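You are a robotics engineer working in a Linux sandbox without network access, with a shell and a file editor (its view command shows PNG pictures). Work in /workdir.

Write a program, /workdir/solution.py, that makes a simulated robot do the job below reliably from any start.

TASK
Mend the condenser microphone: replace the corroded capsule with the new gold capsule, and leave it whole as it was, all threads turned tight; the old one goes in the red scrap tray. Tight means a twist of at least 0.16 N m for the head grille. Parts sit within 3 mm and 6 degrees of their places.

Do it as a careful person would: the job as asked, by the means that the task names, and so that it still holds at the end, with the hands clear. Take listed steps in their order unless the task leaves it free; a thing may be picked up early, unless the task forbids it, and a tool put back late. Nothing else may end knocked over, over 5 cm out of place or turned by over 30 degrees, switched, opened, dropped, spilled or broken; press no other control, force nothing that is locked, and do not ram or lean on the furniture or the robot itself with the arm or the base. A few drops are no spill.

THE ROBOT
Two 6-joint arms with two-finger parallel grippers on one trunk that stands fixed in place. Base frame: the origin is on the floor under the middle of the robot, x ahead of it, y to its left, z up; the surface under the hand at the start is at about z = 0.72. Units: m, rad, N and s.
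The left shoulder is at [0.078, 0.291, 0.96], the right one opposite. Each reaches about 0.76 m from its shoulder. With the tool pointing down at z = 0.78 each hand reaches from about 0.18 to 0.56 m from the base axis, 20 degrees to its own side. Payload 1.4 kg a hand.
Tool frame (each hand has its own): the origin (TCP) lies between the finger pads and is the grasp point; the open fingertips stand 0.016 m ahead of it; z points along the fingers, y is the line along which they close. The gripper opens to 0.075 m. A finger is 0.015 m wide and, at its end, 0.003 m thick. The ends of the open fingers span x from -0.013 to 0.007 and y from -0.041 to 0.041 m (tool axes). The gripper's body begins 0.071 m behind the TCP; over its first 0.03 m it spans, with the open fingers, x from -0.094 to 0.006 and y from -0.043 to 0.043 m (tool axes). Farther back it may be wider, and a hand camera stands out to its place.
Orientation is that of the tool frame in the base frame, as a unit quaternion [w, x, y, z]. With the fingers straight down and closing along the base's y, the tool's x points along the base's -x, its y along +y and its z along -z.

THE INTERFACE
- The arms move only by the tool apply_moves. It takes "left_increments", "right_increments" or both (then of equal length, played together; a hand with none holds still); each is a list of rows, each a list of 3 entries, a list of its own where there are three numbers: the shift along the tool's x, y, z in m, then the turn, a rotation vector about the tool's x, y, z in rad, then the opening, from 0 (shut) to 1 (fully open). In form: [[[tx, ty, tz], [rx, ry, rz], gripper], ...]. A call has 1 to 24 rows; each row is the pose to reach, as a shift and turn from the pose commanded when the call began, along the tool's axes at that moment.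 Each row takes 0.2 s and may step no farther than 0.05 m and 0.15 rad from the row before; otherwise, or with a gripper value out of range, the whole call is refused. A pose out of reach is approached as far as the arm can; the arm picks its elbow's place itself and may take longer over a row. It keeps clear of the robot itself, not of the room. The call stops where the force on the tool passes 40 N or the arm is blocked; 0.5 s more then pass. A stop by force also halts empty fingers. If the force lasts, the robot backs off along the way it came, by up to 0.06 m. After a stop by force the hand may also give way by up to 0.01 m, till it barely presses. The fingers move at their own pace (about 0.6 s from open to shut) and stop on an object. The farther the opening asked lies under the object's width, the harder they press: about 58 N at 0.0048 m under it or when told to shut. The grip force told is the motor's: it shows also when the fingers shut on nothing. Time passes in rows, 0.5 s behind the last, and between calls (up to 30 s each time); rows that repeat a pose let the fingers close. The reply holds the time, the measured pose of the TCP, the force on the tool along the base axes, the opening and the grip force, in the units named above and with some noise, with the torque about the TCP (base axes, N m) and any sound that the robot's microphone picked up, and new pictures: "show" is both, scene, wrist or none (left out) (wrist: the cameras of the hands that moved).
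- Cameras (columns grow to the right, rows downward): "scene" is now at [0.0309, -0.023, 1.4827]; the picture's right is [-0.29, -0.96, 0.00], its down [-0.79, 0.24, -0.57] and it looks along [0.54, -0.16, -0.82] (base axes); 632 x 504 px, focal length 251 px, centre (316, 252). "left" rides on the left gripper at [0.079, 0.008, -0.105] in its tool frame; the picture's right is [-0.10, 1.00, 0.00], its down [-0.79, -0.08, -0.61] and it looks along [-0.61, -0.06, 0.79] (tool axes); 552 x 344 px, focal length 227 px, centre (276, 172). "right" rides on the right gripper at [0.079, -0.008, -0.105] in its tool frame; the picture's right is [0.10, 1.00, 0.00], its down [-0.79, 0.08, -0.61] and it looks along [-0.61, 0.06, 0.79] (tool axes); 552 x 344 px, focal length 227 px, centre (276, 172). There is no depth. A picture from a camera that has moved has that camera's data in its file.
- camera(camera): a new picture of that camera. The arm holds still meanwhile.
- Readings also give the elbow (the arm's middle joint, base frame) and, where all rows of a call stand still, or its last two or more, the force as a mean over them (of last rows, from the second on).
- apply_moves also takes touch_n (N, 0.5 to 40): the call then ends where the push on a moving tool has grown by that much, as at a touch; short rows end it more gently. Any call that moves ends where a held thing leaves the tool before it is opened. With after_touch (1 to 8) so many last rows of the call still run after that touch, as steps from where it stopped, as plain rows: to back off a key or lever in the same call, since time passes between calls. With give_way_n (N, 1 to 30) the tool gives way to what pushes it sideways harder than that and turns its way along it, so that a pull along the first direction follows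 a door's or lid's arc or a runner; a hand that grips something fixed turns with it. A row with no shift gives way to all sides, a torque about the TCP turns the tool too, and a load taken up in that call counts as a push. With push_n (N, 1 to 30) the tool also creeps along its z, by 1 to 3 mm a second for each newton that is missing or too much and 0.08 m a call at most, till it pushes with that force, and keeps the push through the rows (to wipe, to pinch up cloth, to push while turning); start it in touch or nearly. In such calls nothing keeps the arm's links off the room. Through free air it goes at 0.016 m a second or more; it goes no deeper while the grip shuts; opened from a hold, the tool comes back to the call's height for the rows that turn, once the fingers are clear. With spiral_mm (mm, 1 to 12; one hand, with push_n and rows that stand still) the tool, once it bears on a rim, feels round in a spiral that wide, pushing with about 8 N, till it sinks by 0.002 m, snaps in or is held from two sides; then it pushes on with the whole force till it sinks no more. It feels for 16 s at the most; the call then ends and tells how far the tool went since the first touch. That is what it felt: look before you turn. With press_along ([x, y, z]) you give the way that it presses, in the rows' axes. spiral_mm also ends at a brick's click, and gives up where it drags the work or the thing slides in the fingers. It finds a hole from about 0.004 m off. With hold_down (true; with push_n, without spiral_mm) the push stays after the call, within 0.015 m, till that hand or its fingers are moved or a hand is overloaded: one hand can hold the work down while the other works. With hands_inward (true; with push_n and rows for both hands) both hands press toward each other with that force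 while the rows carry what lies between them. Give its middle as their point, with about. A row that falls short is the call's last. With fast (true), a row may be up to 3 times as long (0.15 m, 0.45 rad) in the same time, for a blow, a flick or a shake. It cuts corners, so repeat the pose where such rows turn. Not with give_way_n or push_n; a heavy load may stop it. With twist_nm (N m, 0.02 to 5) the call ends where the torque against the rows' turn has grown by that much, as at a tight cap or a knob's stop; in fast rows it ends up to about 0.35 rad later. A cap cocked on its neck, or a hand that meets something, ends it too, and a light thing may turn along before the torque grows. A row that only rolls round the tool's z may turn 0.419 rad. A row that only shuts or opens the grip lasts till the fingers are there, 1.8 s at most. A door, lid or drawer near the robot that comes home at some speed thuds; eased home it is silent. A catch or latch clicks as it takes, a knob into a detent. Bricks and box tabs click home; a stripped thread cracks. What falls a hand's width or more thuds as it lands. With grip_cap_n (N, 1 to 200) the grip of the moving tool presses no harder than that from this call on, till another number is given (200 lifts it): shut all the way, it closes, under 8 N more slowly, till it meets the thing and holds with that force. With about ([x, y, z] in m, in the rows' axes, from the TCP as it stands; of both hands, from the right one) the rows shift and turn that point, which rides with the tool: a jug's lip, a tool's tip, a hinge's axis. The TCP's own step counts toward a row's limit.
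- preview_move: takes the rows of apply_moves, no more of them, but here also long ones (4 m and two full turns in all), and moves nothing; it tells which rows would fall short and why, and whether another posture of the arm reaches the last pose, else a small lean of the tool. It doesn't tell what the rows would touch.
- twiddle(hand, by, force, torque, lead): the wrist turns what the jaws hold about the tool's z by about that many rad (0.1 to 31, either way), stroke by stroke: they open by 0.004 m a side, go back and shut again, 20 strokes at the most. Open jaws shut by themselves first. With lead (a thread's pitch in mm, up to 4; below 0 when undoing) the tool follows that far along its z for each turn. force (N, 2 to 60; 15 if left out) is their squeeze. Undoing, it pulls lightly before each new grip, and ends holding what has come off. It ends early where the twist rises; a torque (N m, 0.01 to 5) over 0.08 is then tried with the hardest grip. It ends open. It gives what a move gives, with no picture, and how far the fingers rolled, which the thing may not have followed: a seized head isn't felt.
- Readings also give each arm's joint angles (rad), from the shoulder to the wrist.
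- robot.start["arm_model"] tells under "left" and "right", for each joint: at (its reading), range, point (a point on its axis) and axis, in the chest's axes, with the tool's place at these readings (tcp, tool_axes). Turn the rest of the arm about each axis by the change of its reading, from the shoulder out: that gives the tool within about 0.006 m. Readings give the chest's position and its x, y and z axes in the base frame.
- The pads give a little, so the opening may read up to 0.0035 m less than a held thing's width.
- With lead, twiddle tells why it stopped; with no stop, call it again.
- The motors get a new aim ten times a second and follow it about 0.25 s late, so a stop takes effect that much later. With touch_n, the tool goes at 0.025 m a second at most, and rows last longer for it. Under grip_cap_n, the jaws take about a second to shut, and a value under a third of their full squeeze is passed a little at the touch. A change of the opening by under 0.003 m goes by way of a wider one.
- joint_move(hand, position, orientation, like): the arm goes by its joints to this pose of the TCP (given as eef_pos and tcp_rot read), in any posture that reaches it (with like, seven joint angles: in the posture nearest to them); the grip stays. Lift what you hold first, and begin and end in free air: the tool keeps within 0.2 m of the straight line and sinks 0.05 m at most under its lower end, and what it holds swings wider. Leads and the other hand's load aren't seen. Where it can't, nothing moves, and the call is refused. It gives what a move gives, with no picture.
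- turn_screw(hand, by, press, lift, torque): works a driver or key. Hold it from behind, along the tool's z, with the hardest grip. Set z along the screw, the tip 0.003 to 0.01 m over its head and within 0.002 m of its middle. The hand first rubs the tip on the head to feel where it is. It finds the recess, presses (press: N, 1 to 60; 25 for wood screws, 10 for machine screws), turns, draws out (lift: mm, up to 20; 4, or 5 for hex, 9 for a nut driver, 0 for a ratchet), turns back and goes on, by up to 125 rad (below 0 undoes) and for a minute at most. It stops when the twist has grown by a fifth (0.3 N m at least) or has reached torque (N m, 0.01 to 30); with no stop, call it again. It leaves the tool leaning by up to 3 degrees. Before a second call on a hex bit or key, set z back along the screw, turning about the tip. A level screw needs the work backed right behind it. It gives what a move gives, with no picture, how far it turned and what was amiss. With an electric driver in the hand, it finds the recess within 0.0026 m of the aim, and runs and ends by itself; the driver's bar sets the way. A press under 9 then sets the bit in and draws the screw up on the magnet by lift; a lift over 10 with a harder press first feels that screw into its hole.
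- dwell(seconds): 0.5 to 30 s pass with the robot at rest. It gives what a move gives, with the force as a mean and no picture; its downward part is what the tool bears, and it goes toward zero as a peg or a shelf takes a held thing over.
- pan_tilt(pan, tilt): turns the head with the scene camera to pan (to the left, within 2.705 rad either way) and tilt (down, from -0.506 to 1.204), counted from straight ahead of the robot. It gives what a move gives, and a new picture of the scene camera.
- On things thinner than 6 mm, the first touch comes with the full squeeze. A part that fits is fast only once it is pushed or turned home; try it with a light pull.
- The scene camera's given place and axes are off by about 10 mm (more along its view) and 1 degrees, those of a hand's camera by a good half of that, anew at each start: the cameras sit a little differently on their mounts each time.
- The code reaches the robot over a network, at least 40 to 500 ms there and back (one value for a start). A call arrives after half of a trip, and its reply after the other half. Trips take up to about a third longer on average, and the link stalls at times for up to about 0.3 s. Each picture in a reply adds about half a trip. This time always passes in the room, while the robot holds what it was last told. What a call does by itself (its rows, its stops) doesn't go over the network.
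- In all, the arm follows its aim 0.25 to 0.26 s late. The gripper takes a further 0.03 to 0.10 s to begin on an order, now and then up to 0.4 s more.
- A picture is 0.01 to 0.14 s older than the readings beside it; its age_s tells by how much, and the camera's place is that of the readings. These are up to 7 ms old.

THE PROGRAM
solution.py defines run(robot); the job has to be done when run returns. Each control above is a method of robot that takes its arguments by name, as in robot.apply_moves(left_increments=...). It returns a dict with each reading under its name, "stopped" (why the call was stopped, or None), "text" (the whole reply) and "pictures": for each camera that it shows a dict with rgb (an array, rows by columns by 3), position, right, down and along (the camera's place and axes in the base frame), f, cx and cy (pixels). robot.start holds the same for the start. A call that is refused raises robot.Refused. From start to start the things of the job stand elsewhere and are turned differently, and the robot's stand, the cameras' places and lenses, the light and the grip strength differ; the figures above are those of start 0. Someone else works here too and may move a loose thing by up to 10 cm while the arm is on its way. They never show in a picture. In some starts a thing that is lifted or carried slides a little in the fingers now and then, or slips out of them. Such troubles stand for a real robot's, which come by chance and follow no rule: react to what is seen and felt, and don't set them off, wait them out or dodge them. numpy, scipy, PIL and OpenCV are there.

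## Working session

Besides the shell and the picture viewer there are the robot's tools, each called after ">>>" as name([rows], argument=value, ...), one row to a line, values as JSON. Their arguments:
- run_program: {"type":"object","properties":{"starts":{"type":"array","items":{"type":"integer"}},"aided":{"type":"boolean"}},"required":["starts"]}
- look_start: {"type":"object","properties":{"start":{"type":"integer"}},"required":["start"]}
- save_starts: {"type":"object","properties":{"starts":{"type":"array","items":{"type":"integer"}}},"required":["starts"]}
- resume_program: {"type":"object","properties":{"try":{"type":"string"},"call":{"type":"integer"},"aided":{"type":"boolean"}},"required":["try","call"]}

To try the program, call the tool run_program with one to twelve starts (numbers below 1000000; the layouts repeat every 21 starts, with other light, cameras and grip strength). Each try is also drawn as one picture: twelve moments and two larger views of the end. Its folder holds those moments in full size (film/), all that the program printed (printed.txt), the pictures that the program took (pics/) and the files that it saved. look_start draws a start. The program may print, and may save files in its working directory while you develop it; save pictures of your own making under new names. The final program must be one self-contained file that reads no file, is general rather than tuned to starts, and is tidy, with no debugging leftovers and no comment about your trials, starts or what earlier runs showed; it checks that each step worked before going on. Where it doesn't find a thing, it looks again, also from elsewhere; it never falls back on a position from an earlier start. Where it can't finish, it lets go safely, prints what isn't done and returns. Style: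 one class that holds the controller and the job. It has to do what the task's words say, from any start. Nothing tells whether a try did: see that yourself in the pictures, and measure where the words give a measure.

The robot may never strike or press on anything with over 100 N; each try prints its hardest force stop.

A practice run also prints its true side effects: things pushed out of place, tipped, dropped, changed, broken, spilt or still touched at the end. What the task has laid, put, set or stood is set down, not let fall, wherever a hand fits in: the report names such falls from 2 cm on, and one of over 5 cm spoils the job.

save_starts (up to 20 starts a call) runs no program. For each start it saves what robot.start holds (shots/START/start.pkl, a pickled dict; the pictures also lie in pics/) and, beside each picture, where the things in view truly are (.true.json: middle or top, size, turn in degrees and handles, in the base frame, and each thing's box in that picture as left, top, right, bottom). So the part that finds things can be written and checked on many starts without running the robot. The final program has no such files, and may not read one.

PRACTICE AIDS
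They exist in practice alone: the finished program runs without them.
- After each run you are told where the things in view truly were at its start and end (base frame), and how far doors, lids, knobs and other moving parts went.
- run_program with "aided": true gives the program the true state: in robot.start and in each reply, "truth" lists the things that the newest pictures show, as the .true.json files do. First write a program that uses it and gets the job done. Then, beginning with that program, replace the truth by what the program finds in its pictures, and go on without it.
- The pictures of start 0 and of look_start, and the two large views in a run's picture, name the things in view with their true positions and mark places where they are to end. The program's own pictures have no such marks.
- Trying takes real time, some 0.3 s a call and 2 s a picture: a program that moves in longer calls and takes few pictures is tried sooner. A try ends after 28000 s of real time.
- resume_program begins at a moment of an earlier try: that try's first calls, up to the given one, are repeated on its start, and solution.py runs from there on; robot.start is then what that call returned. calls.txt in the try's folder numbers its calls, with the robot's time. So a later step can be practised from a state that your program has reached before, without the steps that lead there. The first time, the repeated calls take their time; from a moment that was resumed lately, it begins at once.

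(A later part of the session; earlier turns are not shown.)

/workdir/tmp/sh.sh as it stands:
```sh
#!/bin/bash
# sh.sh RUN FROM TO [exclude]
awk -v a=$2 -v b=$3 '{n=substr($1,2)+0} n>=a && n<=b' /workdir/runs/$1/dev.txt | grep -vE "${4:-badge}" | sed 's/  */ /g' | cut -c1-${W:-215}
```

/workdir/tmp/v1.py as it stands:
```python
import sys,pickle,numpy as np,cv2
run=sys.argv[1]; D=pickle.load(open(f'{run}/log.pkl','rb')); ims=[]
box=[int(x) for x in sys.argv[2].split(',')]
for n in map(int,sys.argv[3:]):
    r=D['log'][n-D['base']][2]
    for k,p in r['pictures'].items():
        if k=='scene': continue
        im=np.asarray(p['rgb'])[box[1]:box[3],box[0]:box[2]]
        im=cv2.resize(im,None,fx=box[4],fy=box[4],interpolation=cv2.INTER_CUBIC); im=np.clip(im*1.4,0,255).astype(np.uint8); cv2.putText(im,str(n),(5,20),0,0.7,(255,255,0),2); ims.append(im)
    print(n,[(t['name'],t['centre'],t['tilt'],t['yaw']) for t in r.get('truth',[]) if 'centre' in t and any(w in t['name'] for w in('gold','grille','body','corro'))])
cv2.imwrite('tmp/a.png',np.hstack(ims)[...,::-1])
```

```bash
cd /workdir; tmp/sh.sh 028_start21 54 62; tmp/sh.sh 028_start21 117 165; echo; echo =====40;  tmp/sh.sh 028_start40 69 77;  tmp/sh.sh 028_start40 122 182
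```

```text
[54 t=152] hold grille sup 0.75 [-44.9 -0.5 -10.6] up [ 0.002 0.003 -1. ] T[0.328, 0.124, 0.924] y61.0 t1 d[13.6 2.3 -3.5] yaw-0 tilt0.4
[54 t=152] track microphone True sup 0.70 moved [-0.3 1.5 1. ] T[0.329, 0.124, 0.777] y-41.0 t0 d[10. 2.5 -2.4] yaw-0 tilt0.9
[54 t=152] rider corroded capsule True sup 0.81 rel [ -0.1 -0. 137.4] T[0.329, 0.124, 0.85] y-41.0 t0 d[11. 2.8 -2. ] yaw135 tilt1.0
[54 t=152] == ADVANCE [('micr', 'table', False), ('gril', 'hand', False), ('corr', 'mic', False), ('gold', 'table', False)] cpu 13
[54 t=152] set_down left 
[55 t=157] go p [0.2768 0.3173 0.8018] z [ 0.007 0.016 -1. ] dq [ -8 11 9 -21 -13 -16] roll -0.887 F [0.0, -0.6, 0.8] w 0.0492
[55 t=157] land left table
[56 t=159] come_down 0.045 p [0.2701 0.3183 0.7463] z [-0.011 0.013 -1. ] dq [ -4 -11 -11 2 -9 -7] roll -0.897 F [-1.7, 0.0, -1.7] w 0.0492
[57 t=160] hold grille sup 0.74 [-44.6 -0.5 -10.9] up [ 0.002 0.004 -1. ] T[0.286, 0.279, 0.76] y38.0 t0 d[ 9.3 2.2 -3.5] yaw-22 tilt0.9
[58 t=162] lower 0.0076 p [0.2637 0.3191 0.7414] z [-0.045 0.018 -0.999] dq [ -4 32 -7 -5 -11 -6] roll -0.897 F [-4.1, 0.8, 9.4] w 0.0492
[60 t=164] let_go table 0.07 p [0.264 0.3188 0.7414] z [-0.043 0.018 -0.999] dq [-2 -3 -4 2 0 -2] roll -0.897 F [0.1, -0.4, -0.7] w 0.0703
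[61 t=167] lift 0.075 p [0.2713 0.3181 0.8187] z [-0.03 0.017 -0.999] dq [ 3 1 5 0 -1 3] roll -0.897 F [1.5, 0.2, 0.3] w 0.0703
[62 t=168] track grille True sup 0.87 moved [-0.9 0.4 0.8] T[0.28, 0.279, 0.753] y38.0 t0 d[ 8.5 3.2 -1.6] yaw-22 tilt0.7
[62 t=168] == ADVANCE [('micr', 'table', False), ('gril', 'table', False), ('corr', 'mic', False), ('gold', 'table', False)] cpu 14
[62 t=168] plan left corroded capsule in_tray (np.float64(3.03), array([-0.002, 0. , 0.004]), array([-0.2 , 0. , -0.98])) 5.4s
[62 t=168] plan right corroded capsule in_tray (np.float64(0.64), array([-0.002, 0. , 0.004]), array([-0.34, 0. , -0.94])) 0.2s
[117 t=314] lift 0.04 p [0.3418 0.125 0.8982] z [ 0.017 0.046 -0.999] dq [ 2 -5 -5 6 0 7] roll 1.292 F [-0.2, -0.4, -0.5] w 0.0544
[118 t=315] track microphone True sup 0.89 moved [-1.2 -0.1 1. ] T[0.329, 0.124, 0.777] y-41.0 t0 d[ 9.6 2.6 -1.8] yaw0 tilt0.9
[118 t=315] rider gold capsule True sup 0.95 rel [ 0.2 0.3 136.3] T[0.329, 0.124, 0.85] y-41.0 t0 d[11. 2.6 -2.5] yaw140 tilt1.3
[118 t=315] == ADVANCE [('micr', 'table', False), ('gril', 'table', False), ('corr', 'tray', True), ('gold', 'mic', np.True_)] cpu 34
[118 t=315] plan left grille on_boss (np.float64(0.96), array([-0.044, 0. , -0.009]), array([ 0., 0., -1.])) 0.3s
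[118 t=315] pick left grille 
[120 t=322] go 0.075 p [0.2755 0.3232 0.825 ] z [ 0.002 0.015 -1. ] dq [ -6 16 10 -21 -14 -9] roll -1.107 F [0.5, -0.6, 1.9] w 0.0751
[121 t=322] track grille False sup 0.06 moved [0. 0. 0.] T[0.202, 0.274, 0.753] y37.0 t0 d[86.5 8.2 -1.6] yaw-22 tilt0.7
[121 t=322] search grille 1 None
[121 t=322] !! Setback the grille is not where it was
[121 t=322] retreat
[122 t=327] lift 0.06 False p [0.2771 0.3226 0.8867] z [ 0.013 0.016 -1. ] dq [ 0 3 -1 3 -2 4] roll -1.107 F [0.1, 0.5, 0.9] w 0.0751
[123 t=329] lift 0.0315 True p [0.2785 0.3228 0.9203] z [ 0.023 0.015 -1. ] dq [2 2 1 1 0 0] roll -1.107 F [0.1, -0.2, -0.2] w 0.0751
[123 t=329] == ADVANCE [('micr', 'table', False), ('gril', 'lost', False), ('corr', 'tray', True), ('gold', 'mic', np.True_)] cpu 36
[123 t=329] find grille
[124 t=332] go 0.075 p [0.2703 0.2199 0.9617] z [ 0.13 -0.035 -0.991] dq [ 6 -20 -24 23 11 13] roll 0.119 F [-0.5, 1.3, -3.3] w 0.0751
[126 t=336] go 0.075 p [0.3597 0.0288 0.9754] z [ 0.253 0.137 -0.958] dq [ 4 20 -19 21 17 11] roll 1.311 F [-2.0, 3.5, -1.4] w 0.0751
[128 t=341] go 0.075 p [0.4172 0.421 0.9649] z [ 0.182 -0.266 -0.947] dq [ -1 -27 10 -20 -15 -11] roll -1.25 F [4.5, 2.0, 2.0] w 0.0751
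[129 t=342] search grille 3 None
[129 t=342] track microphone True sup 0.78 moved [ 0.3 -0.1 -1.2] T[0.329, 0.124, 0.777] y-41.0 t0 d[ 9.5 2.8 -3. ] yaw-0 tilt0.5
[129 t=342] rider grille False sup 0.15 rel [-49.8 155.4 33.9] T[0.202, 0.274, 0.753] y37.0 t0 d[86.5 8.2 -1.6] yaw-22 tilt0.7
[129 t=342] track microphone True sup 0.90 moved [1.7 0.4 1.2] T[0.329, 0.124, 0.777] y-41.0 t0 d[11.3 2.7 -1.7] yaw0 tilt0.7
[129 t=342] rider grille False sup 0.23 rel [-51.5 155.3 31.1] T[0.202, 0.274, 0.753] y37.0 t0 d[86.5 8.2 -1.6] yaw-22 tilt0.7
[129 t=342] track microphone True sup 0.93 moved [ 0.3 -1.2 -0.8] T[0.329, 0.124, 0.777] y-41.0 t0 d[11.7 2.5 -2.5] yaw-0 tilt1.0
[129 t=342] rider grille False sup 0.23 rel [-51.9 155.9 34.4] T[0.202, 0.274, 0.753] y37.0 t0 d[86.5 8.2 -1.6] yaw-22 tilt0.7
[130 t=349] go 0.075 p [0.2992 0.0502 0.9873] z [ 0.432 -0.136 -0.891] dq [ 5 -25 15 -21 19 18] roll 0.476 F [3.0, -3.3, 1.9] w 0.0751
[132 t=354] go 0.075 p [0.2569 0.4552 0.9814] z [ 0.204 0.024 -0.979] dq [-10 -21 16 17 -18 -18] roll -0.634 F [3.0, 0.8, 1.0] w 0.0751
[134 t=358] go 0.075 p [0.3063 0.4261 0.9855] z [ 0.448 -0.332 -0.83 ] dq [ -8 -3 17 21 -20 -15] roll -1.34 F [1.6, 0.0, 1.6] w 0.0751
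[135 t=359] search grille 6 None
[135 t=359] track microphone True sup 0.79 moved [-1.9 0.7 -0.7] T[0.329, 0.124, 0.777] y-41.0 t0 d[ 9.6 2.8 -3.1] yaw-0 tilt0.5
[135 t=359] rider grille False sup 0.16 rel [-49.9 155.5 34.1] T[0.202, 0.274, 0.753] y37.0 t0 d[86.5 8.2 -1.6] yaw-22 tilt0.7
[135 t=359] track microphone True sup 0.90 moved [1.6 0.5 1.4] T[0.329, 0.124, 0.777] y-41.0 t0 d[11.3 2.7 -1.7] yaw0 tilt0.7
[135 t=359] rider grille False sup 0.23 rel [-51.5 155.3 31.1] T[0.202, 0.274, 0.753] y37.0 t0 d[86.5 8.2 -1.6] yaw-22 tilt0.7
[135 t=359] track microphone True sup 0.93 moved [ 0.3 -1.2 -0.8] T[0.329, 0.124, 0.777] y-41.0 t0 d[11.7 2.5 -2.5] yaw-0 tilt1.0
[135 t=359] rider grille False sup 0.23 rel [-51.9 155.9 34.4] T[0.202, 0.274, 0.753] y37.0 t0 d[86.5 8.2 -1.6] yaw-22 tilt0.7
[135 t=359] track microphone True sup 0.81 moved [-0.3 -1.1 0.9] T[0.329, 0.124, 0.777] y-41.0 t0 d[10.9 0.7 -1.6] yaw0 tilt0.4
[135 t=359] rider grille False sup 0.16 rel [-51.3 157.4 31.8] T[0.202, 0.274, 0.753] y37.0 t0 d[86.5 8.2 -1.6] yaw-22 tilt0.7
[135 t=359] track microphone True sup 0.91 moved [ 0.7 2.1 -0.4] T[0.329, 0.124, 0.777] y-41.0 t0 d[11.8 3.7 -2. ] yaw-0 tilt0.9
[135 t=359] rider grille False sup 0.10 rel [-52.1 154.8 34.5] T[0.202, 0.274, 0.753] y37.0 t0 d[86.5 8.2 -1.6] yaw-22 tilt0.7
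[135 t=359] track microphone True sup 0.90 moved [-0.2 -1.6 0.1] T[0.329, 0.124, 0.777] y-41.0 t0 d[11.8 2.1 -1.9] yaw-0 tilt1.0
[135 t=359] rider grille True sup 0.50 rel [ 0.2 11.7 132.5] T[0.202, 0.274, 0.753] y37.0 t0 d[ 139.8 -135.1 98. ] yaw-1 tilt12.6
[135 t=359] == ADVANCE [('micr', 'table', False), ('gril', 'mic', False), ('corr', 'tray', True), ('gold', 'mic', np.True_)] cpu 48
[135 t=359] plan left grille on_boss (np.float64(0.68), array([-0.044, 0. , -0.009]), array([ 0., 0., -1.])) 0.2s
[135 t=359] pick left grille 
[136 t=369] go 0.075 p [0.307 0.1852 0.9145] z [-0.095 -0.213 -0.972] dq [ 3 16 -19 -21 15 13] roll -0.459 F [-3.5, 1.5, -0.3] w 0.0751
[137 t=370] track microphone True sup 0.91 moved [-1.9 -0.7 -1.3] T[0.329, 0.124, 0.777] y-41.0 t0 d[ 9.9 1. -3.2] yaw-0 tilt0.8
[137 t=370] rider grille False sup 0.14 rel [ 0.2 11.7 132.5] T[0.202, 0.274, 0.753] y37.0 t0 d[ 138. -136.8 96.7] yaw-1 tilt12.6
[137 t=370] !! Setback the grille is not on the microphone
[137 t=370] retreat
[137 t=370] == ADVANCE [('micr', 'table', False), ('gril', 'lost', False), ('corr', 'tray', True), ('gold', 'mic', np.True_)] cpu 49
[137 t=370] find grille
[138 t=373] go 0.075 p [0.2784 0.2143 0.9715] z [ 0.166 -0.057 -0.984] dq [ 0 -16 12 25 18 13] roll 0.119 F [3.1, -0.4, -0.1] w 0.0751
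[140 t=377] go 0.075 p [0.359 0.029 0.9747] z [ 0.251 0.136 -0.958] dq [ 4 23 -26 24 18 11] roll 1.311 F [-3.3, 4.7, -3.4] w 0.0751
[142 t=382] go 0.075 p [0.4185 0.4203 0.966 ] z [ 0.185 -0.261 -0.948] dq [ -6 -26 13 -18 -19 -17] roll -1.244 F [5.4, 1.0, 1.3] w 0.0751
[143 t=383] search grille 3 None
[143 t=383] track microphone True sup 0.76 moved [ 0.2 2.6 -0.2] T[0.329, 0.124, 0.777] y-41.0 t0 d[10.1 3.4 -3.3] yaw-0 tilt0.6
[143 t=383] rider grille False sup 0.19 rel [ 0.2 9.6 132.6] T[0.202, 0.274, 0.753] y37.0 t0 d[ 138. -136.8 96.7] yaw-1 tilt12.6
[143 t=383] track microphone True sup 0.89 moved [ 1. -0.3 1.6] T[0.329, 0.124, 0.777] y-41.0 t0 d[11.1 2.6 -1.8] yaw0 tilt0.7
[143 t=383] rider grille False sup 0.25 rel [ -0.8 11.2 130.9] T[0.202, 0.274, 0.753] y37.0 t0 d[ 138. -136.8 96.7] yaw-1 tilt12.6
[143 t=383] track microphone True sup 0.92 moved [ 0.8 -0.9 -0.9] T[0.329, 0.124, 0.777] y-41.0 t0 d[12. 2.6 -2.7] yaw-0 tilt0.9
[143 t=383] rider grille False sup 0.26 rel [ -1.8 9.9 132. ] T[0.202, 0.274, 0.753] y37.0 t0 d[ 138. -136.8 96.7] yaw-1 tilt12.6
[144 t=389] go 0.075 p [0.2989 0.0494 0.9871] z [ 0.432 -0.134 -0.892] dq [ 3 -28 18 -24 16 15] roll 0.48 F [2.3, -2.7, 1.5] w 0.0751
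[146 t=394] go 0.075 p [0.2575 0.4557 0.9823] z [ 0.206 0.026 -0.978] dq [-11 -20 19 17 -19 -12] roll -0.641 F [2.8, 3.1, 1.1] w 0.0751
[148 t=398] go 0.075 p [0.3063 0.4262 0.9862] z [ 0.451 -0.333 -0.828] dq [ -6 -2 18 20 -17 -16] roll -1.339 F [0.8, -1.2, 2.1] w 0.0751
[149 t=399] search grille 6 None
[149 t=399] track microphone True sup 0.76 moved [-1.8 1.2 -0.7] T[0.329, 0.124, 0.777] y-41.0 t0 d[10.1 3.4 -3.4] yaw-0 tilt0.6
[149 t=399] rider grille False sup 0.19 rel [ 0.2 9.6 132.6] T[0.202, 0.274, 0.753] y37.0 t0 d[ 138. -136.8 96.7] yaw-1 tilt12.6
[149 t=399] track microphone True sup 0.89 moved [ 1. -0.3 1.6] T[0.329, 0.124, 0.777] y-41.0 t0 d[11.1 2.6 -1.8] yaw0 tilt0.7
[149 t=399] rider grille False sup 0.25 rel [ -0.8 11.2 130.9] T[0.202, 0.274, 0.753] y37.0 t0 d[ 138. -136.8 96.7] yaw-1 tilt12.6
[149 t=399] track microphone True sup 0.92 moved [ 0.8 -0.9 -0.9] T[0.329, 0.124, 0.777] y-41.0 t0 d[12. 2.6 -2.7] yaw-0 tilt0.9
[149 t=399] rider grille False sup 0.27 rel [ -1.8 9.9 132. ] T[0.202, 0.274, 0.753] y37.0 t0 d[ 138. -136.8 96.7] yaw-1 tilt12.6
[149 t=399] track microphone True sup 0.83 moved [-1. -1.3 1. ] T[0.329, 0.124, 0.777] y-41.0 t0 d[10.6 0.6 -1.7] yaw0 tilt0.4
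[149 t=399] rider grille False sup 0.16 rel [ -0.1 12.8 130.8] T[0.202, 0.274, 0.753] y37.0 t0 d[ 138. -136.8 96.7] yaw-1 tilt12.6
[149 t=399] track microphone True sup 0.90 moved [ 1. 1.7 -0.4] T[0.329, 0.124, 0.777] y-41.0 t0 d[11.8 3.2 -2.1] yaw-0 tilt0.9
[149 t=399] rider grille False sup 0.13 rel [ -1.4 9.1 131.4] T[0.202, 0.274, 0.753] y37.0 t0 d[ 138. -136.8 96.7] yaw-1 tilt12.6
[149 t=399] track microphone True sup 0.92 moved [-0. -0.7 0.7] T[0.329, 0.124, 0.777] y-41.0 t0 d[11.9 2.3 -1.4] yaw-0 tilt0.9
[149 t=399] rider grille False sup 0.45 rel [ -1.6 10.1 130.7] T[0.202, 0.274, 0.753] y37.0 t0 d[ 138. -136.8 96.7] yaw-1 tilt12.6
[150 t=410] go 0.075 p [0.4596 0.162 0.9747] z [ 0.301 -0.228 -0.926] dq [ 1 21 -18 -28 14 14] roll -0.297 F [-4.8, 0.9, -2.4] w 0.0751
[152 t=414] go 0.075 p [0.4406 0.2955 0.9669] z [ 0.289 0.097 -0.952] dq [ -6 -32 18 23 16 17] roll 0.356 F [5.1, -0.8, 1.6] w 0.0751
[154 t=417] go 0.075 p [0.3495 0.1404 0.9791] z [ 0.66 0.066 -0.748] dq [ 8 -18 15 -23 19 11] roll 0.595 F [2.6, -2.5, 2.3] w 0.0751
[155 t=418] search grille 9 None
[155 t=418] track microphone True sup 0.76 moved [-1.9 1.7 -1.6] T[0.329, 0.124, 0.777] y-41.0 t0 d[ 9.9 3.6 -3. ] yaw-0 tilt0.6
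[155 t=418] rider grille False sup 0.19 rel [ 0.4 9.4 132.2] T[0.202, 0.274, 0.753] y37.0 t0 d[ 138. -136.8 96.7] yaw-1 tilt12.6
[155 t=418] track microphone True sup 0.89 moved [ 1.2 -0.4 1.3] T[0.329, 0.124, 0.777] y-41.0 t0 d[11.1 2.6 -1.7] yaw0 tilt0.7
[155 t=418] rider grille False sup 0.24 rel [ -0.8 11.2 130.8] T[0.202, 0.274, 0.753] y37.0 t0 d[ 138. -136.8 96.7] yaw-1 tilt12.6
[155 t=418] track microphone True sup 0.92 moved [ 0.8 -0.9 -1. ] T[0.329, 0.124, 0.777] y-41.0 t0 d[12. 2.6 -2.7] yaw-0 tilt0.9
[155 t=418] rider grille False sup 0.26 rel [ -1.8 9.9 132. ] T[0.202, 0.274, 0.753] y37.0 t0 d[ 138. -136.8 96.7] yaw-1 tilt12.6
[155 t=418] track microphone True sup 0.83 moved [-1. -1.3 1. ] T[0.329, 0.124, 0.777] y-41.0 t0 d[10.7 0.6 -1.7] yaw0 tilt0.4
[155 t=418] rider grille False sup 0.16 rel [ -0.1 12.8 130.9] T[0.202, 0.274, 0.753] y37.0 t0 d[ 138. -136.8 96.7] yaw-1 tilt12.6
[155 t=418] track microphone True sup 0.90 moved [ 1. 1.7 -0.4] T[0.329, 0.124, 0.777] y-41.0 t0 d[11.8 3.2 -2.1] yaw-0 tilt0.9
[155 t=418] rider grille False sup 0.13 rel [ -1.4 9.1 131.4] T[0.202, 0.274, 0.753] y37.0 t0 d[ 138. -136.8 96.7] yaw-1 tilt12.6
[155 t=418] track microphone True sup 0.92 moved [-0. -0.7 0.7] T[0.329, 0.124, 0.777] y-41.0 t0 d[11.9 2.3 -1.4] yaw-0 tilt0.9
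[155 t=418] rider grille False sup 0.45 rel [ -1.6 10.1 130.7] T[0.202, 0.274, 0.753] y37.0 t0 d[ 138. -136.8 96.7] yaw-1 tilt12.6
[155 t=418] track microphone False sup 0.00 moved [0. 0. 0.] T[0.329, 0.124, 0.777] y-41.0 t0 d[11.9 2.3 -1.4] yaw-0 tilt0.9
[155 t=418] track microphone False sup 0.00 moved [0. 0. 0.] T[0.329, 0.124, 0.777] y-41.0 t0 d[11.9 2.3 -1.4] yaw-0 tilt0.9
[155 t=418] track microphone False sup 0.00 moved [0. 0. 0.] T[0.329, 0.124, 0.777] y-41.0 t0 d[11.9 2.3 -1.4] yaw-0 tilt0.9
[156 t=428] go p [0.25 0.4505 0.9794] z [ 0.204 0.022 -0.979] dq [ -7 11 -19 20 -16 -15] roll -0.637 F [-1.2, -2.2, -2.6] w 0.0751
[157 t=431] go 0.075 p [ 0.2698 -0.2184 0.9717] z [ 0.123 0.044 -0.991] dq [ 7 -21 15 -21 23 15] roll 0.161 F [3.9, 0.1, 1.3] w 0.0747
[159 t=434] go 0.075 p [ 0.3595 -0.0278 0.9755] z [ 0.255 -0.129 -0.958] dq [ 4 26 -25 27 23 20] roll 1.356 F [-3.7, -4.8, -2.5] w 0.0747
[161 t=439] go 0.075 p [ 0.417 -0.422 0.9648] z [ 0.178 0.258 -0.949] dq [ -2 -27 10 -22 -23 -19] roll -1.201 F [5.1, -1.8, 2.2] w 0.0747
[162 t=440] search grille 3 (np.float64(0.75), array([0.2132, 0.2832, 0.7519]), 'T[0.202, 0.274, 0.753] y37.0 t0 d[11.2 9.2 -1.1] yaw-0 tilt0.1')
[162 t=440] == ADVANCE [('micr', 'table', False), ('gril', 'table', False), ('corr', 'tray', True), ('gold', 'mic', np.True_)] cpu 68
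[162 t=440] plan left grille on_boss None 0.5s
[162 t=440] plan right grille on_boss None 1.0s
[162 t=440] plan_halfway grille 
[162 t=440] !! Trouble no way to bring the grille to its place
[162 t=440] stand_clear
[162 t=440] retreat
[163 t=472] go 0.075 p [0.2516 0.4524 0.9821] z [ 0.211 0.024 -0.977] dq [ -3 7 -6 17 -12 -11] roll -0.641 F [-1.2, -1.9, -0.9] w 0.0751
[164 t=475] go 0.075 p [ 0.2534 -0.4466 0.9806] z [ 0.194 0.031 -0.981] dq [ -7 -23 16 -23 21 16] roll -0.634 F [1.8, -2.3, 1.3] w 0.0747
[164 t=475] END cpu 174

=====40
[69 t=203] hold grille sup 0.76 [-46.6 -0.6 -9.1] up [ 0.001 0.005 -1. ] T[0.491, 0.098, 0.918] y34.0 t2 d[-4.3 -1.9 -7.3] yaw-0 tilt0.7
[69 t=203] track microphone True sup 0.75 moved [1.2 1.7 1.9] T[0.493, 0.097, 0.777] y-68.0 t0 d[-8.7 -0.2 -4.1] yaw-0 tilt1.1
[69 t=203] rider corroded capsule True sup 0.71 rel [ -0. -0.1 137.4] T[0.493, 0.097, 0.85] y-68.0 t0 d[-7.4 0.2 -3.7] yaw111 tilt1.0
[69 t=203] == ADVANCE [('micr', 'table', False), ('gril', 'hand', False), ('corr', 'mic', False), ('gold', 'table', False)] cpu 17
[69 t=203] set_down left 
[70 t=208] go p [0.2948 0.1156 0.8024] z [ 0.01 0.001 -1. ] dq [ 8 15 9 -25 -3 -14] roll -0.162 F [-0.6, 0.8, 1.7] w 0.0493
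[70 t=208] land left table
[71 t=210] come_down 0.045 p [0.29 0.1187 0.7456] z [-0. 0.011 -1. ] dq [ 4 -1 -14 -1 -4 -8] roll -0.167 F [-0.8, 1.6, -0.1] w 0.0493
[72 t=211] hold grille sup 0.70 [-47.3 -0.6 -8.3] up [-0.005 0.003 -1. ] T[0.329, 0.084, 0.76] y12.0 t2 d[-9.1 -2.1 -6.5] yaw-22 tilt0.8
[73 t=214] lower 0.0089 p [0.2866 0.1207 0.7402] z [-0.015 0.021 -1. ] dq [ 3 34 -14 0 -2 -8] roll -0.168 F [-2.2, 2.1, 4.4] w 0.0493
[75 t=216] let_go table 0.07 p [0.2875 0.1212 0.7408] z [-0.015 0.021 -1. ] dq [ 4 -1 -11 3 -2 0] roll -0.168 F [-0.2, 0.1, -0.7] w 0.0703
[76 t=219] lift 0.075 p [0.2918 0.1183 0.8157] z [-0.011 0.021 -1. ] dq [ 3 -10 1 3 -4 2] roll -0.169 F [2.5, -1.1, -0.4] w 0.0703
[77 t=220] track grille True sup 0.84 moved [-0.6 2.5 3.3] T[0.327, 0.086, 0.753] y12.0 t0 d[-10.2 0.6 -1.8] yaw-22 tilt1.0
[77 t=220] == ADVANCE [('micr', 'table', False), ('gril', 'table', False), ('corr', 'mic', False), ('gold', 'table', False)] cpu 18
[77 t=220] plan left corroded capsule in_tray (np.float64(0.68), array([-0.002, 0. , 0.004]), array([-0.05, 0. , -1. ])) 0.2s
[77 t=220] pick left corroded capsule 
[122 t=332] lift 0.04 p [0.4747 0.0889 0.8912] z [ 0.291 0.165 -0.943] dq [ 3 -18 -3 4 4 2] roll 0.885 F [2.4, -1.4, 0.4] w 0.0544
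[123 t=333] track microphone True sup 0.93 moved [-0.1 0.4 0.4] T[0.493, 0.097, 0.777] y-68.0 t0 d[-8.2 0.7 -4.3] yaw-0 tilt0.7
[123 t=333] rider gold capsule True sup 0.94 rel [ 0.4 0.1 137.4] T[0.493, 0.097, 0.85] y113.0 t0 d[-6.9 0.9 -3.9] yaw114 tilt0.9
[123 t=333] == ADVANCE [('micr', 'table', False), ('gril', 'table', False), ('corr', 'tray', True), ('gold', 'mic', np.True_)] cpu 23
[123 t=333] plan left grille on_boss (np.float64(0.64), array([-0.044, 0. , -0.009]), array([ 0., 0., -1.])) 0.2s
[123 t=333] pick left grille 
[124 t=337] go 0.075 p [0.2871 0.1217 0.8165] z [-0.028 0.03 -0.999] dq [ 7 -26 5 -21 -17 -16] roll -0.061 F [3.5, -2.0, -0.7] w 0.075
[125 t=338] track grille False sup 0.00 moved [0. 0. 0.] T[0.406, 0.141, 0.753] y13.0 t0 d[-89.2 -54.4 -1.8] yaw-22 tilt1.0
[125 t=338] search grille 1 (np.float64(0.53), array([0.4006, 0.1396, 0.7406]), 'T[0.406, 0.141, 0.753] y13.0 t0 d[ -5.4 -1.4 -12.4] yaw-93 tilt90.0')
[125 t=338] !! Setback the grille is not where it was
[125 t=338] retreat
[126 t=343] lift 0.06 False p [0.2924 0.119 0.8785] z [-0.019 0.022 -1. ] dq [ 6 -6 -2 4 0 5] roll -0.065 F [1.3, 0.1, 0.3] w 0.075
[127 t=345] lift 0.0355 True p [0.2938 0.1187 0.916 ] z [-0.01 0.016 -1. ] dq [ 3 0 -11 7 -1 3] roll -0.066 F [-1.0, 0.7, -1.0] w 0.075
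[127 t=345] == ADVANCE [('micr', 'table', False), ('gril', 'lost', False), ('corr', 'tray', True), ('gold', 'mic', np.True_)] cpu 25
[127 t=345] find grille
[128 t=347] go 0.075 p [0.2803 0.2126 0.9746] z [ 0.173 -0.049 -0.984] dq [-10 -25 22 19 6 13] roll 0.147 F [2.8, -1.9, 2.1] w 0.075
[130 t=351] go 0.075 p [0.3605 0.0291 0.9786] z [ 0.256 0.137 -0.957] dq [ 6 19 -17 15 14 10] roll 1.34 F [-3.6, 4.3, -2.8] w 0.075
[132 t=356] go 0.075 p [0.4194 0.4191 0.9686] z [ 0.185 -0.262 -0.947] dq [ -8 -29 15 -23 -18 -15] roll -1.218 F [5.2, 1.8, 2.0] w 0.075
[133 t=357] search grille 3 None
[133 t=357] track microphone True sup 0.85 moved [-2.2 4. -2.6] T[0.493, 0.097, 0.777] y-68.0 t0 d[-10.6 5.1 -6.8] yaw-0 tilt0.7
[133 t=357] rider grille False sup 0.26 rel [-165.4 -15.4 36.2] T[0.406, 0.141, 0.753] y13.0 t0 d[-89.2 -54.4 -1.8] yaw-22 tilt1.0
[133 t=357] track microphone True sup 0.90 moved [ 0.5 -3. -0.3] T[0.493, 0.097, 0.777] y-68.0 t0 d[-9.7 1.4 -7.1] yaw0 tilt0.9
[133 t=357] rider grille False sup 0.26 rel [-166.2 -11.9 35.3] T[0.406, 0.141, 0.753] y13.0 t0 d[-89.2 -54.4 -1.8] yaw-22 tilt1.0
[133 t=357] track microphone True sup 0.91 moved [ 2.9 -3.2 0.3] T[0.493, 0.097, 0.777] y-68.0 t0 d[-6.8 -1.2 -6.8] yaw-0 tilt0.9
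[133 t=357] rider grille False sup 0.33 rel [-169.1 -9. 35. ] T[0.406, 0.141, 0.753] y13.0 t0 d[-89.2 -54.4 -1.8] yaw-22 tilt1.0
[134 t=363] go 0.075 p [0.3008 0.0497 0.9909] z [ 0.439 -0.137 -0.888] dq [ 7 -27 18 -24 13 19] roll 0.504 F [3.1, -3.1, 2.1] w 0.075
[136 t=369] go 0.075 p [0.2598 0.4561 0.985 ] z [ 0.22 0.031 -0.975] dq [-10 -18 16 25 -15 -14] roll -0.609 F [3.2, 0.8, 1.2] w 0.075
[138 t=373] go 0.075 p [0.3061 0.4246 0.9879] z [ 0.445 -0.336 -0.83 ] dq [-10 -6 18 11 -19 -15] roll -1.311 F [2.7, 0.5, 1.2] w 0.075
[139 t=374] search grille 6 None
[139 t=374] track microphone True sup 0.85 moved [-1.2 5.2 -2.5] T[0.493, 0.097, 0.777] y-68.0 t0 d[-8.1 3.9 -9.3] yaw-0 tilt0.8
[139 t=374] rider grille False sup 0.27 rel [-167.9 -14.2 37.8] T[0.406, 0.141, 0.753] y13.0 t0 d[-89.2 -54.4 -1.8] yaw-22 tilt1.0
[139 t=374] track microphone True sup 0.94 moved [-1.5 -1.8 1.7] T[0.493, 0.097, 0.777] y-68.0 t0 d[-9.4 1.6 -7.6] yaw0 tilt0.9
[139 t=374] rider grille False sup 0.25 rel [-166.5 -12.1 35.7] T[0.406, 0.141, 0.753] y13.0 t0 d[-89.2 -54.4 -1.8] yaw-22 tilt1.0
[139 t=374] track microphone True sup 0.91 moved [ 2.9 -4.1 0.3] T[0.493, 0.097, 0.777] y-68.0 t0 d[-6.6 -1.9 -7.3] yaw-0 tilt0.9
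[139 t=374] rider grille False sup 0.33 rel [-169.3 -8.3 35.5] T[0.406, 0.141, 0.753] y13.0 t0 d[-89.2 -54.4 -1.8] yaw-22 tilt1.0
[139 t=374] track microphone True sup 0.90 moved [-2. 2.3 0.4] T[0.493, 0.097, 0.777] y-68.0 t0 d[-8.8 0.2 -6.9] yaw-0 tilt0.6
[139 t=374] rider grille False sup 0.32 rel [-167.2 -10.5 35.9] T[0.406, 0.141, 0.753] y13.0 t0 d[-89.2 -54.4 -1.8] yaw-22 tilt1.0
[139 t=374] track microphone True sup 0.82 moved [ 0.4 1. -0.3] T[0.493, 0.097, 0.777] y-68.0 t0 d[-7.9 1.5 -7.2] yaw-0 tilt1.2
[139 t=374] rider grille False sup 0.27 rel [-167.9 -11.7 34.6] T[0.406, 0.141, 0.753] y13.0 t0 d[-89.2 -54.4 -1.8] yaw-22 tilt1.0
[139 t=374] track microphone True sup 0.82 moved [-1.1 -0.1 1.2] T[0.493, 0.097, 0.777] y-68.0 t0 d[-9. 1.3 -6. ] yaw-0 tilt1.2
[139 t=374] rider grille True sup 0.48 rel [ 5.6 -7.1 137.2] T[0.406, 0.141, 0.753] y13.0 t0 d[ 85.1 -49. 98.6] yaw0 tilt11.7
[139 t=374] == ADVANCE [('micr', 'table', False), ('gril', 'mic', False), ('corr', 'tray', True), ('gold', 'mic', np.True_)] cpu 30
[139 t=374] plan left grille on_boss None 1.4s
[139 t=374] plan right grille on_boss None 1.0s
[139 t=374] plan_halfway grille 
[139 t=374] pick left grille 
[140 t=384] go 0.075 p [0.4759 0.089 0.9418] z [ 0.215 -0.013 -0.976] dq [ 4 14 6 7 16 16] roll 0.073 F [-7.7, 3.8, -3.3] w 0.075
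[141 t=385] track microphone True sup 0.82 moved [ 0.5 -1.3 -0. ] T[0.493, 0.097, 0.777] y-68.0 t0 d[-8.4 -0.4 -6. ] yaw-0 tilt1.1
[141 t=385] rider grille False sup 0.23 rel [ 5.6 -7.1 137.2] T[0.406, 0.141, 0.753] y13.0 t0 d[ 85.8 -51.3 98.6] yaw0 tilt11.7
[141 t=385] !! Setback the grille is not on the microphone
[141 t=385] retreat
[141 t=385] == ADVANCE [('micr', 'table', False), ('gril', 'lost', False), ('corr', 'tray', True), ('gold', 'mic', np.True_)] cpu 33
[141 t=385] find grille
[142 t=389] go 0.075 p [0.2724 0.2205 0.9737] z [ 0.139 -0.012 -0.99 ] dq [ -7 -28 20 -21 -15 15] roll 0.145 F [2.7, -2.8, 1.1] w 0.075
[144 t=392] go 0.075 p [0.36 0.0306 0.9788] z [ 0.256 0.135 -0.957] dq [ 9 25 -25 19 17 19] roll 1.332 F [-4.6, 4.7, -2.3] w 0.075
[146 t=398] go 0.075 p [0.4199 0.4189 0.9686] z [ 0.187 -0.264 -0.946] dq [ -8 -31 17 -23 -16 -16] roll -1.216 F [4.0, 1.5, 1.7] w 0.075
[147 t=399] search grille 3 None
[147 t=399] track microphone True sup 0.85 moved [-1.7 3.1 -1.1] T[0.493, 0.097, 0.777] y-68.0 t0 d[-10.6 3.3 -7.1] yaw-0 tilt0.9
[147 t=399] rider grille False sup 0.30 rel [ 8.7 -11.7 138.1] T[0.406, 0.141, 0.753] y13.0 t0 d[ 85.8 -51.3 98.6] yaw0 tilt11.7
[147 t=399] track microphone True sup 0.92 moved [ 1. -1.2 -0. ] T[0.493, 0.097, 0.777] y-68.0 t0 d[-9.3 1.3 -7.1] yaw0 tilt0.8
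[147 t=399] rider grille False sup 0.27 rel [ 6.9 -8.5 138.3] T[0.406, 0.141, 0.753] y13.0 t0 d[ 85.8 -51.3 98.6] yaw0 tilt11.7
[147 t=399] track microphone True sup 0.92 moved [ 2.8 -2.2 0.6] T[0.493, 0.097, 0.777] y-68.0 t0 d[-6.6 -0.5 -6.5] yaw-0 tilt0.8
[147 t=399] rider grille False sup 0.30 rel [ 4.3 -7.4 137.6] T[0.406, 0.141, 0.753] y13.0 t0 d[ 85.8 -51.3 98.6] yaw0 tilt11.7
[148 t=405] go 0.075 p [0.2999 0.051 0.9899] z [ 0.438 -0.137 -0.888] dq [ 9 -22 8 -20 15 17] roll 0.506 F [3.9, -2.6, 1.7] w 0.075
[150 t=410] go 0.075 p [0.2587 0.4576 0.9854] z [ 0.22 0.035 -0.975] dq [ -5 -16 15 25 -17 -9] roll -0.614 F [3.4, 1.5, 1.9] w 0.075
[152 t=414] go 0.075 p [0.3065 0.4255 0.9891] z [ 0.448 -0.333 -0.83 ] dq [ -8 -5 22 11 -18 -15] roll -1.311 F [1.8, 0.5, 1.0] w 0.075
[153 t=415] search grille 6 None
[153 t=415] track microphone True sup 0.86 moved [-1.9 2.4 -2.6] T[0.493, 0.097, 0.777] y-68.0 t0 d[-8.5 2.2 -9. ] yaw-0 tilt1.0
[153 t=415] rider grille False sup 0.30 rel [ 6.3 -10.5 140.1] T[0.406, 0.141, 0.753] y13.0 t0 d[ 85.8 -51.3 98.6] yaw0 tilt11.7
[153 t=415] track microphone True sup 0.95 moved [-0.8 -0.2 1.7] T[0.493, 0.097, 0.777] y-68.0 t0 d[-9.2 1.4 -7.3] yaw-0 tilt0.9
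[153 t=415] rider grille False sup 0.27 rel [ 6.7 -8.7 138.5] T[0.406, 0.141, 0.753] y13.0 t0 d[ 85.8 -51.3 98.6] yaw0 tilt11.7
[153 t=415] track microphone True sup 0.91 moved [ 3. -3.1 0.2] T[0.493, 0.097, 0.777] y-68.0 t0 d[-6.2 -1.4 -7.1] yaw-0 tilt0.9
[153 t=415] rider grille False sup 0.30 rel [ 3.9 -6.5 138.2] T[0.406, 0.141, 0.753] y13.0 t0 d[ 85.8 -51.3 98.6] yaw0 tilt11.7
[153 t=415] track microphone True sup 0.91 moved [-2.3 1.4 -0. ] T[0.493, 0.097, 0.777] y-68.0 t0 d[-8.6 -0.1 -7.2] yaw-0 tilt0.8
[153 t=415] rider grille False sup 0.26 rel [ 6.5 -7.7 138.3] T[0.406, 0.141, 0.753] y13.0 t0 d[ 85.8 -51.3 98.6] yaw0 tilt11.7
[153 t=415] track microphone True sup 0.83 moved [ 0.2 1.7 -0.1] T[0.493, 0.097, 0.777] y-68.0 t0 d[-8.1 2. -7.3] yaw-0 tilt1.2
[153 t=415] rider grille False sup 0.27 rel [ 5.5 -10.4 138.3] T[0.406, 0.141, 0.753] y13.0 t0 d[ 85.8 -51.3 98.6] yaw0 tilt11.7
[153 t=415] track microphone True sup 0.76 moved [ 0.7 -2.7 0. ] T[0.493, 0.097, 0.777] y-68.0 t0 d[-7.4 -0.7 -7.2] yaw-0 tilt1.2
[153 t=415] rider grille False sup 0.46 rel [ 4.9 -7.7 138.3] T[0.406, 0.141, 0.753] y13.0 t0 d[ 85.8 -51.3 98.6] yaw0 tilt11.7
[154 t=423] go 0.075 p [0.4602 0.1623 0.9766] z [ 0.306 -0.23 -0.924] dq [ 4 22 -25 -25 15 16] roll -0.271 F [-5.6, 2.2, -1.8] w 0.075
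[156 t=427] go 0.075 p [0.4414 0.296 0.9707] z [ 0.295 0.101 -0.95 ] dq [ -5 -31 19 20 12 15] roll 0.387 F [5.4, -0.4, 1.5] w 0.075
[158 t=431] go 0.075 p [0.3509 0.1405 0.9832] z [ 0.661 0.065 -0.747] dq [ 13 -21 22 -31 21 14] roll 0.62 F [3.6, -2.6, 1.4] w 0.075
[159 t=432] search grille 9 None
[159 t=432] track microphone True sup 0.86 moved [-1.2 3.1 -1.6] T[0.493, 0.097, 0.777] y-68.0 t0 d[-8.8 2.3 -8.8] yaw-0 tilt1.0
[159 t=432] rider grille False sup 0.30 rel [ 6.5 -10.6 139.9] T[0.406, 0.141, 0.753] y13.0 t0 d[ 85.8 -51.3 98.6] yaw0 tilt11.7
[159 t=432] track microphone True sup 0.95 moved [-0.5 -0.3 1.5] T[0.493, 0.097, 0.777] y-68.0 t0 d[-9.2 1.4 -7.3] yaw-0 tilt0.9
[159 t=432] rider grille False sup 0.27 rel [ 6.8 -8.7 138.5] T[0.406, 0.141, 0.753] y13.0 t0 d[ 85.8 -51.3 98.6] yaw0 tilt11.7
[159 t=432] track microphone True sup 0.91 moved [ 3. -3.1 0.2] T[0.493, 0.097, 0.777] y-68.0 t0 d[-6.2 -1.4 -7.1] yaw-0 tilt0.9
[159 t=432] rider grille False sup 0.30 rel [ 3.9 -6.5 138.2] T[0.406, 0.141, 0.753] y13.0 t0 d[ 85.8 -51.3 98.6] yaw0 tilt11.7
[159 t=432] track microphone True sup 0.91 moved [-2.2 1.4 -0.1] T[0.493, 0.097, 0.777] y-68.0 t0 d[-8.5 -0.1 -7.3] yaw-0 tilt0.8
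[159 t=432] rider grille False sup 0.27 rel [ 6.4 -7.8 138.4] T[0.406, 0.141, 0.753] y13.0 t0 d[ 85.8 -51.3 98.6] yaw0 tilt11.7
[159 t=432] track microphone True sup 0.83 moved [ 0.1 1.7 -0. ] T[0.493, 0.097, 0.777] y-68.0 t0 d[-8.1 2. -7.3] yaw-0 tilt1.2
[159 t=432] rider grille False sup 0.27 rel [ 5.5 -10.4 138.3] T[0.406, 0.141, 0.753] y13.0 t0 d[ 85.8 -51.3 98.6] yaw0 tilt11.7
[159 t=432] track microphone True sup 0.76 moved [ 0.8 -2.7 0. ] T[0.493, 0.097, 0.777] y-68.0 t0 d[-7.4 -0.7 -7.2] yaw-0 tilt1.2
[159 t=432] rider grille False sup 0.46 rel [ 4.9 -7.6 138.3] T[0.406, 0.141, 0.753] y13.0 t0 d[ 85.8 -51.3 98.6] yaw0 tilt11.7
[159 t=432] track microphone True sup 0.90 moved [-1.3 0. 1.1] T[0.493, 0.097, 0.777] y-68.0 t0 d[-8.6 -1. -6.2] yaw-0 tilt1.1
[159 t=432] rider grille False sup 0.16 rel [ 5.9 -6.9 137.3] T[0.406, 0.141, 0.753] y13.0 t0 d[ 85.8 -51.3 98.6] yaw0 tilt11.7
[159 t=432] track microphone True sup 0.79 moved [1.4 5.1 0.9] T[0.493, 0.097, 0.777] y-68.0 t0 d[-7.3 4.1 -5.2] yaw-0 tilt1.0
[159 t=432] rider grille False sup 0.17 rel [ 4.9 -12.1 136.3] T[0.406, 0.141, 0.753] y13.0 t0 d[ 85.8 -51.3 98.6] yaw0 tilt11.7
[159 t=432] track microphone True sup 0.91 moved [-1.1 -3.9 -0.5] T[0.493, 0.097, 0.777] y-68.0 t0 d[-8.8 0.2 -5.7] yaw-0 tilt0.7
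[159 t=432] rider grille False sup 0.16 rel [ 6.9 -8.1 136.8] T[0.406, 0.141, 0.753] y13.0 t0 d[ 85.8 -51.3 98.6] yaw0 tilt11.7
[160 t=441] go p [0.2518 0.4496 0.9834] z [ 0.209 0.026 -0.978] dq [-14 10 -14 15 -17 -17] roll -0.606 F [-2.2, -3.7, -2.2] w 0.075
[173 t=481] search microphone 13 (np.float64(0.71), array([0.4936, 0.0889, 0.7155]), 'T[0.493, 0.097, 0.777] y-68.0 t0 d[ 1.1 -8.2 -5. ] yaw0 tilt0.5')
[174 t=490] go 0.075 p [ 0.2683 -0.2195 0.973 ] z [ 0.128 0.041 -0.991] dq [ 6 -13 12 -25 18 11] roll 0.051 F [3.5, 0.2, 2.3] w 0.075
[176 t=494] go 0.075 p [ 0.3593 -0.0281 0.9764] z [ 0.255 -0.133 -0.958] dq [ 3 23 -24 23 19 12] roll 1.249 F [-3.3, -4.9, -3.1] w 0.075
[178 t=499] go 0.075 p [ 0.4197 -0.4205 0.9646] z [ 0.183 0.263 -0.947] dq [ -6 -33 15 -19 -17 -14] roll -1.283 F [5.9, -1.4, 1.4] w 0.075
[179 t=500] search grille 3 (np.float64(0.74), array([0.3959, 0.1405, 0.7472]), 'T[0.406, 0.141, 0.753] y13.0 t0 d[-10.1 -0.5 -5.8] yaw0 tilt0.3')
[179 t=500] == ADVANCE [('micr', 'table', False), ('gril', 'table', False), ('corr', 'tray', True), ('gold', 'mic', np.True_)] cpu 52
[179 t=500] plan left grille on_boss (np.float64(0.99), array([-0.044, 0. , -0.009]), array([ 0., 0., -1.])) 0.3s
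[180 t=506] go p [ 0.2529 -0.4491 0.9818] z [ 0.191 0.023 -0.981] dq [ -3 -28 23 -25 14 18] roll -0.696 F [3.3, -2.7, 1.6] w 0.075
[180 t=506] pick left grille 
[181 t=510] go 0.075 p [0.3511 0.1608 0.8232] z [-0.014 -0.01 -1. ] dq [ 12 26 -22 -24 15 14] roll 0.047 F [-3.9, 3.1, -0.4] w 0.075
[182 t=510] track grille True sup 0.82 moved [0.5 0.7 1.6] T[0.406, 0.141, 0.753] y13.0 t0 d[-9.7 0.2 -4.3] yaw0 tilt1.0
```

```bash
cd /workdir; cat dev/replay.py | head -40; python tmp/v1.py runs/028_start40 0,0,552,344,1 129 131 133; 
```

```text
import glob,sys,pickle,os,numpy as np
sys.path.insert(0,'/workdir/dev')
import viz
src=''.join(open(f).read() for f in sorted(glob.glob('/workdir/sol/*.py')))+open('/workdir/dev/devkit.py').read()
open('/workdir/tmp/built.py','w').write(src)
exec(compile(src,'/workdir/tmp/built.py','exec'))
class Done(Exception): pass
class Replay:
    class Refused(Exception): pass
    def __init__(s,D,n,until): s.D=D; s.i=n-D['base']; s.start=D['log'][s.i][2]; s.until=until
    def __getattr__(s,name):
        def f(**k):
            s.i+=1
            if s.i>=len(s.D['log']) or s.i+s.D['base']>s.until: raise Done()
            e=s.D['log'][s.i]
            if e[0]!=name or e[1].get('show')!=k.get('show'): print('REPLAY DIVERGES at',s.i+s.D['base']); raise Done()
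            return e[2]
        return f
def load(run): return pickle.load(open(f'/workdir/runs/{run}/log.pkl','rb'))
def at(run,n,until=10**9,out=sys.stdout):
    D=load(run) if isinstance(run,str) else run
    if n==0: return Dev(Replay(D,0,until),out=out)
    return Dev(Replay(D,n,until),dict(call=n,state=D['snaps'][n]),out=out)
def upto(run,n,quiet=True):
    """state just as call n returned (and all computing after it done)"""
    D=load(run) if isinstance(run,str) else run
    k=max([c for c in D['snaps'] if c<n] or [0]); s=at(D,k,n,open(os.devnull,'w') if quiet else sys.stdout)
    try: s.mend()
    except Done: pass
    s._out=sys.stdout; s._depth=0
    return s
def view_at(s,D,n):
    r=D['log'][n-D['base']][2]; cam=[c for c in r['pictures'] if c!='scene'][0]
    v=s.develop(s.view_of(cam,r)); v.truth={t['name']:t for t in r.get('truth',[]) or [] if 'centre' in t}; return v
def up(view,sc,gamma=0.8):
    im=np.clip(255*(view.rgb[...,::-1]/255.)**gamma,0,255).astype(np.uint8)
    return cv2.resize(im,None,fx=sc,fy=sc,interpolation=cv2.INTER_CUBIC)
def cut(im,uv,half,sc,label=''):
    u,v=(np.array(uv)*sc).astype(int); h=int(half*sc)
    im=cv2.copyMakeBorder(im,h,h,h,h,cv2.BORDER_CONSTANT); u=np.clip(u,0,im.shape[1]-2*h); v=np.clip(v,0,im.shape[0]-2*h)
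129 [('microphone body', [0.493, 0.097, 0.777], 0, -68.0), ('gold capsule', [0.493, 0.097, 0.85], 0, 113.0), ('head grille', [0.406, 0.141, 0.753], 0, 13.0), ('corroded capsule', [0.504, -0.16, 0.732], 97, -123.0)]
131 [('microphone body', [0.493, 0.097, 0.777], 0, -68.0), ('gold capsule', [0.493, 0.097, 0.85], 0, 113.0), ('head grille', [0.406, 0.141, 0.753], 0, 13.0), ('corroded capsule', [0.504, -0.16, 0.732], 97, -123.0)]
133 [('microphone body', [0.493, 0.097, 0.777], 0, -68.0), ('gold capsule', [0.493, 0.097, 0.85], 0, 113.0), ('head grille', [0.406, 0.141, 0.753], 0, 13.0)]
```

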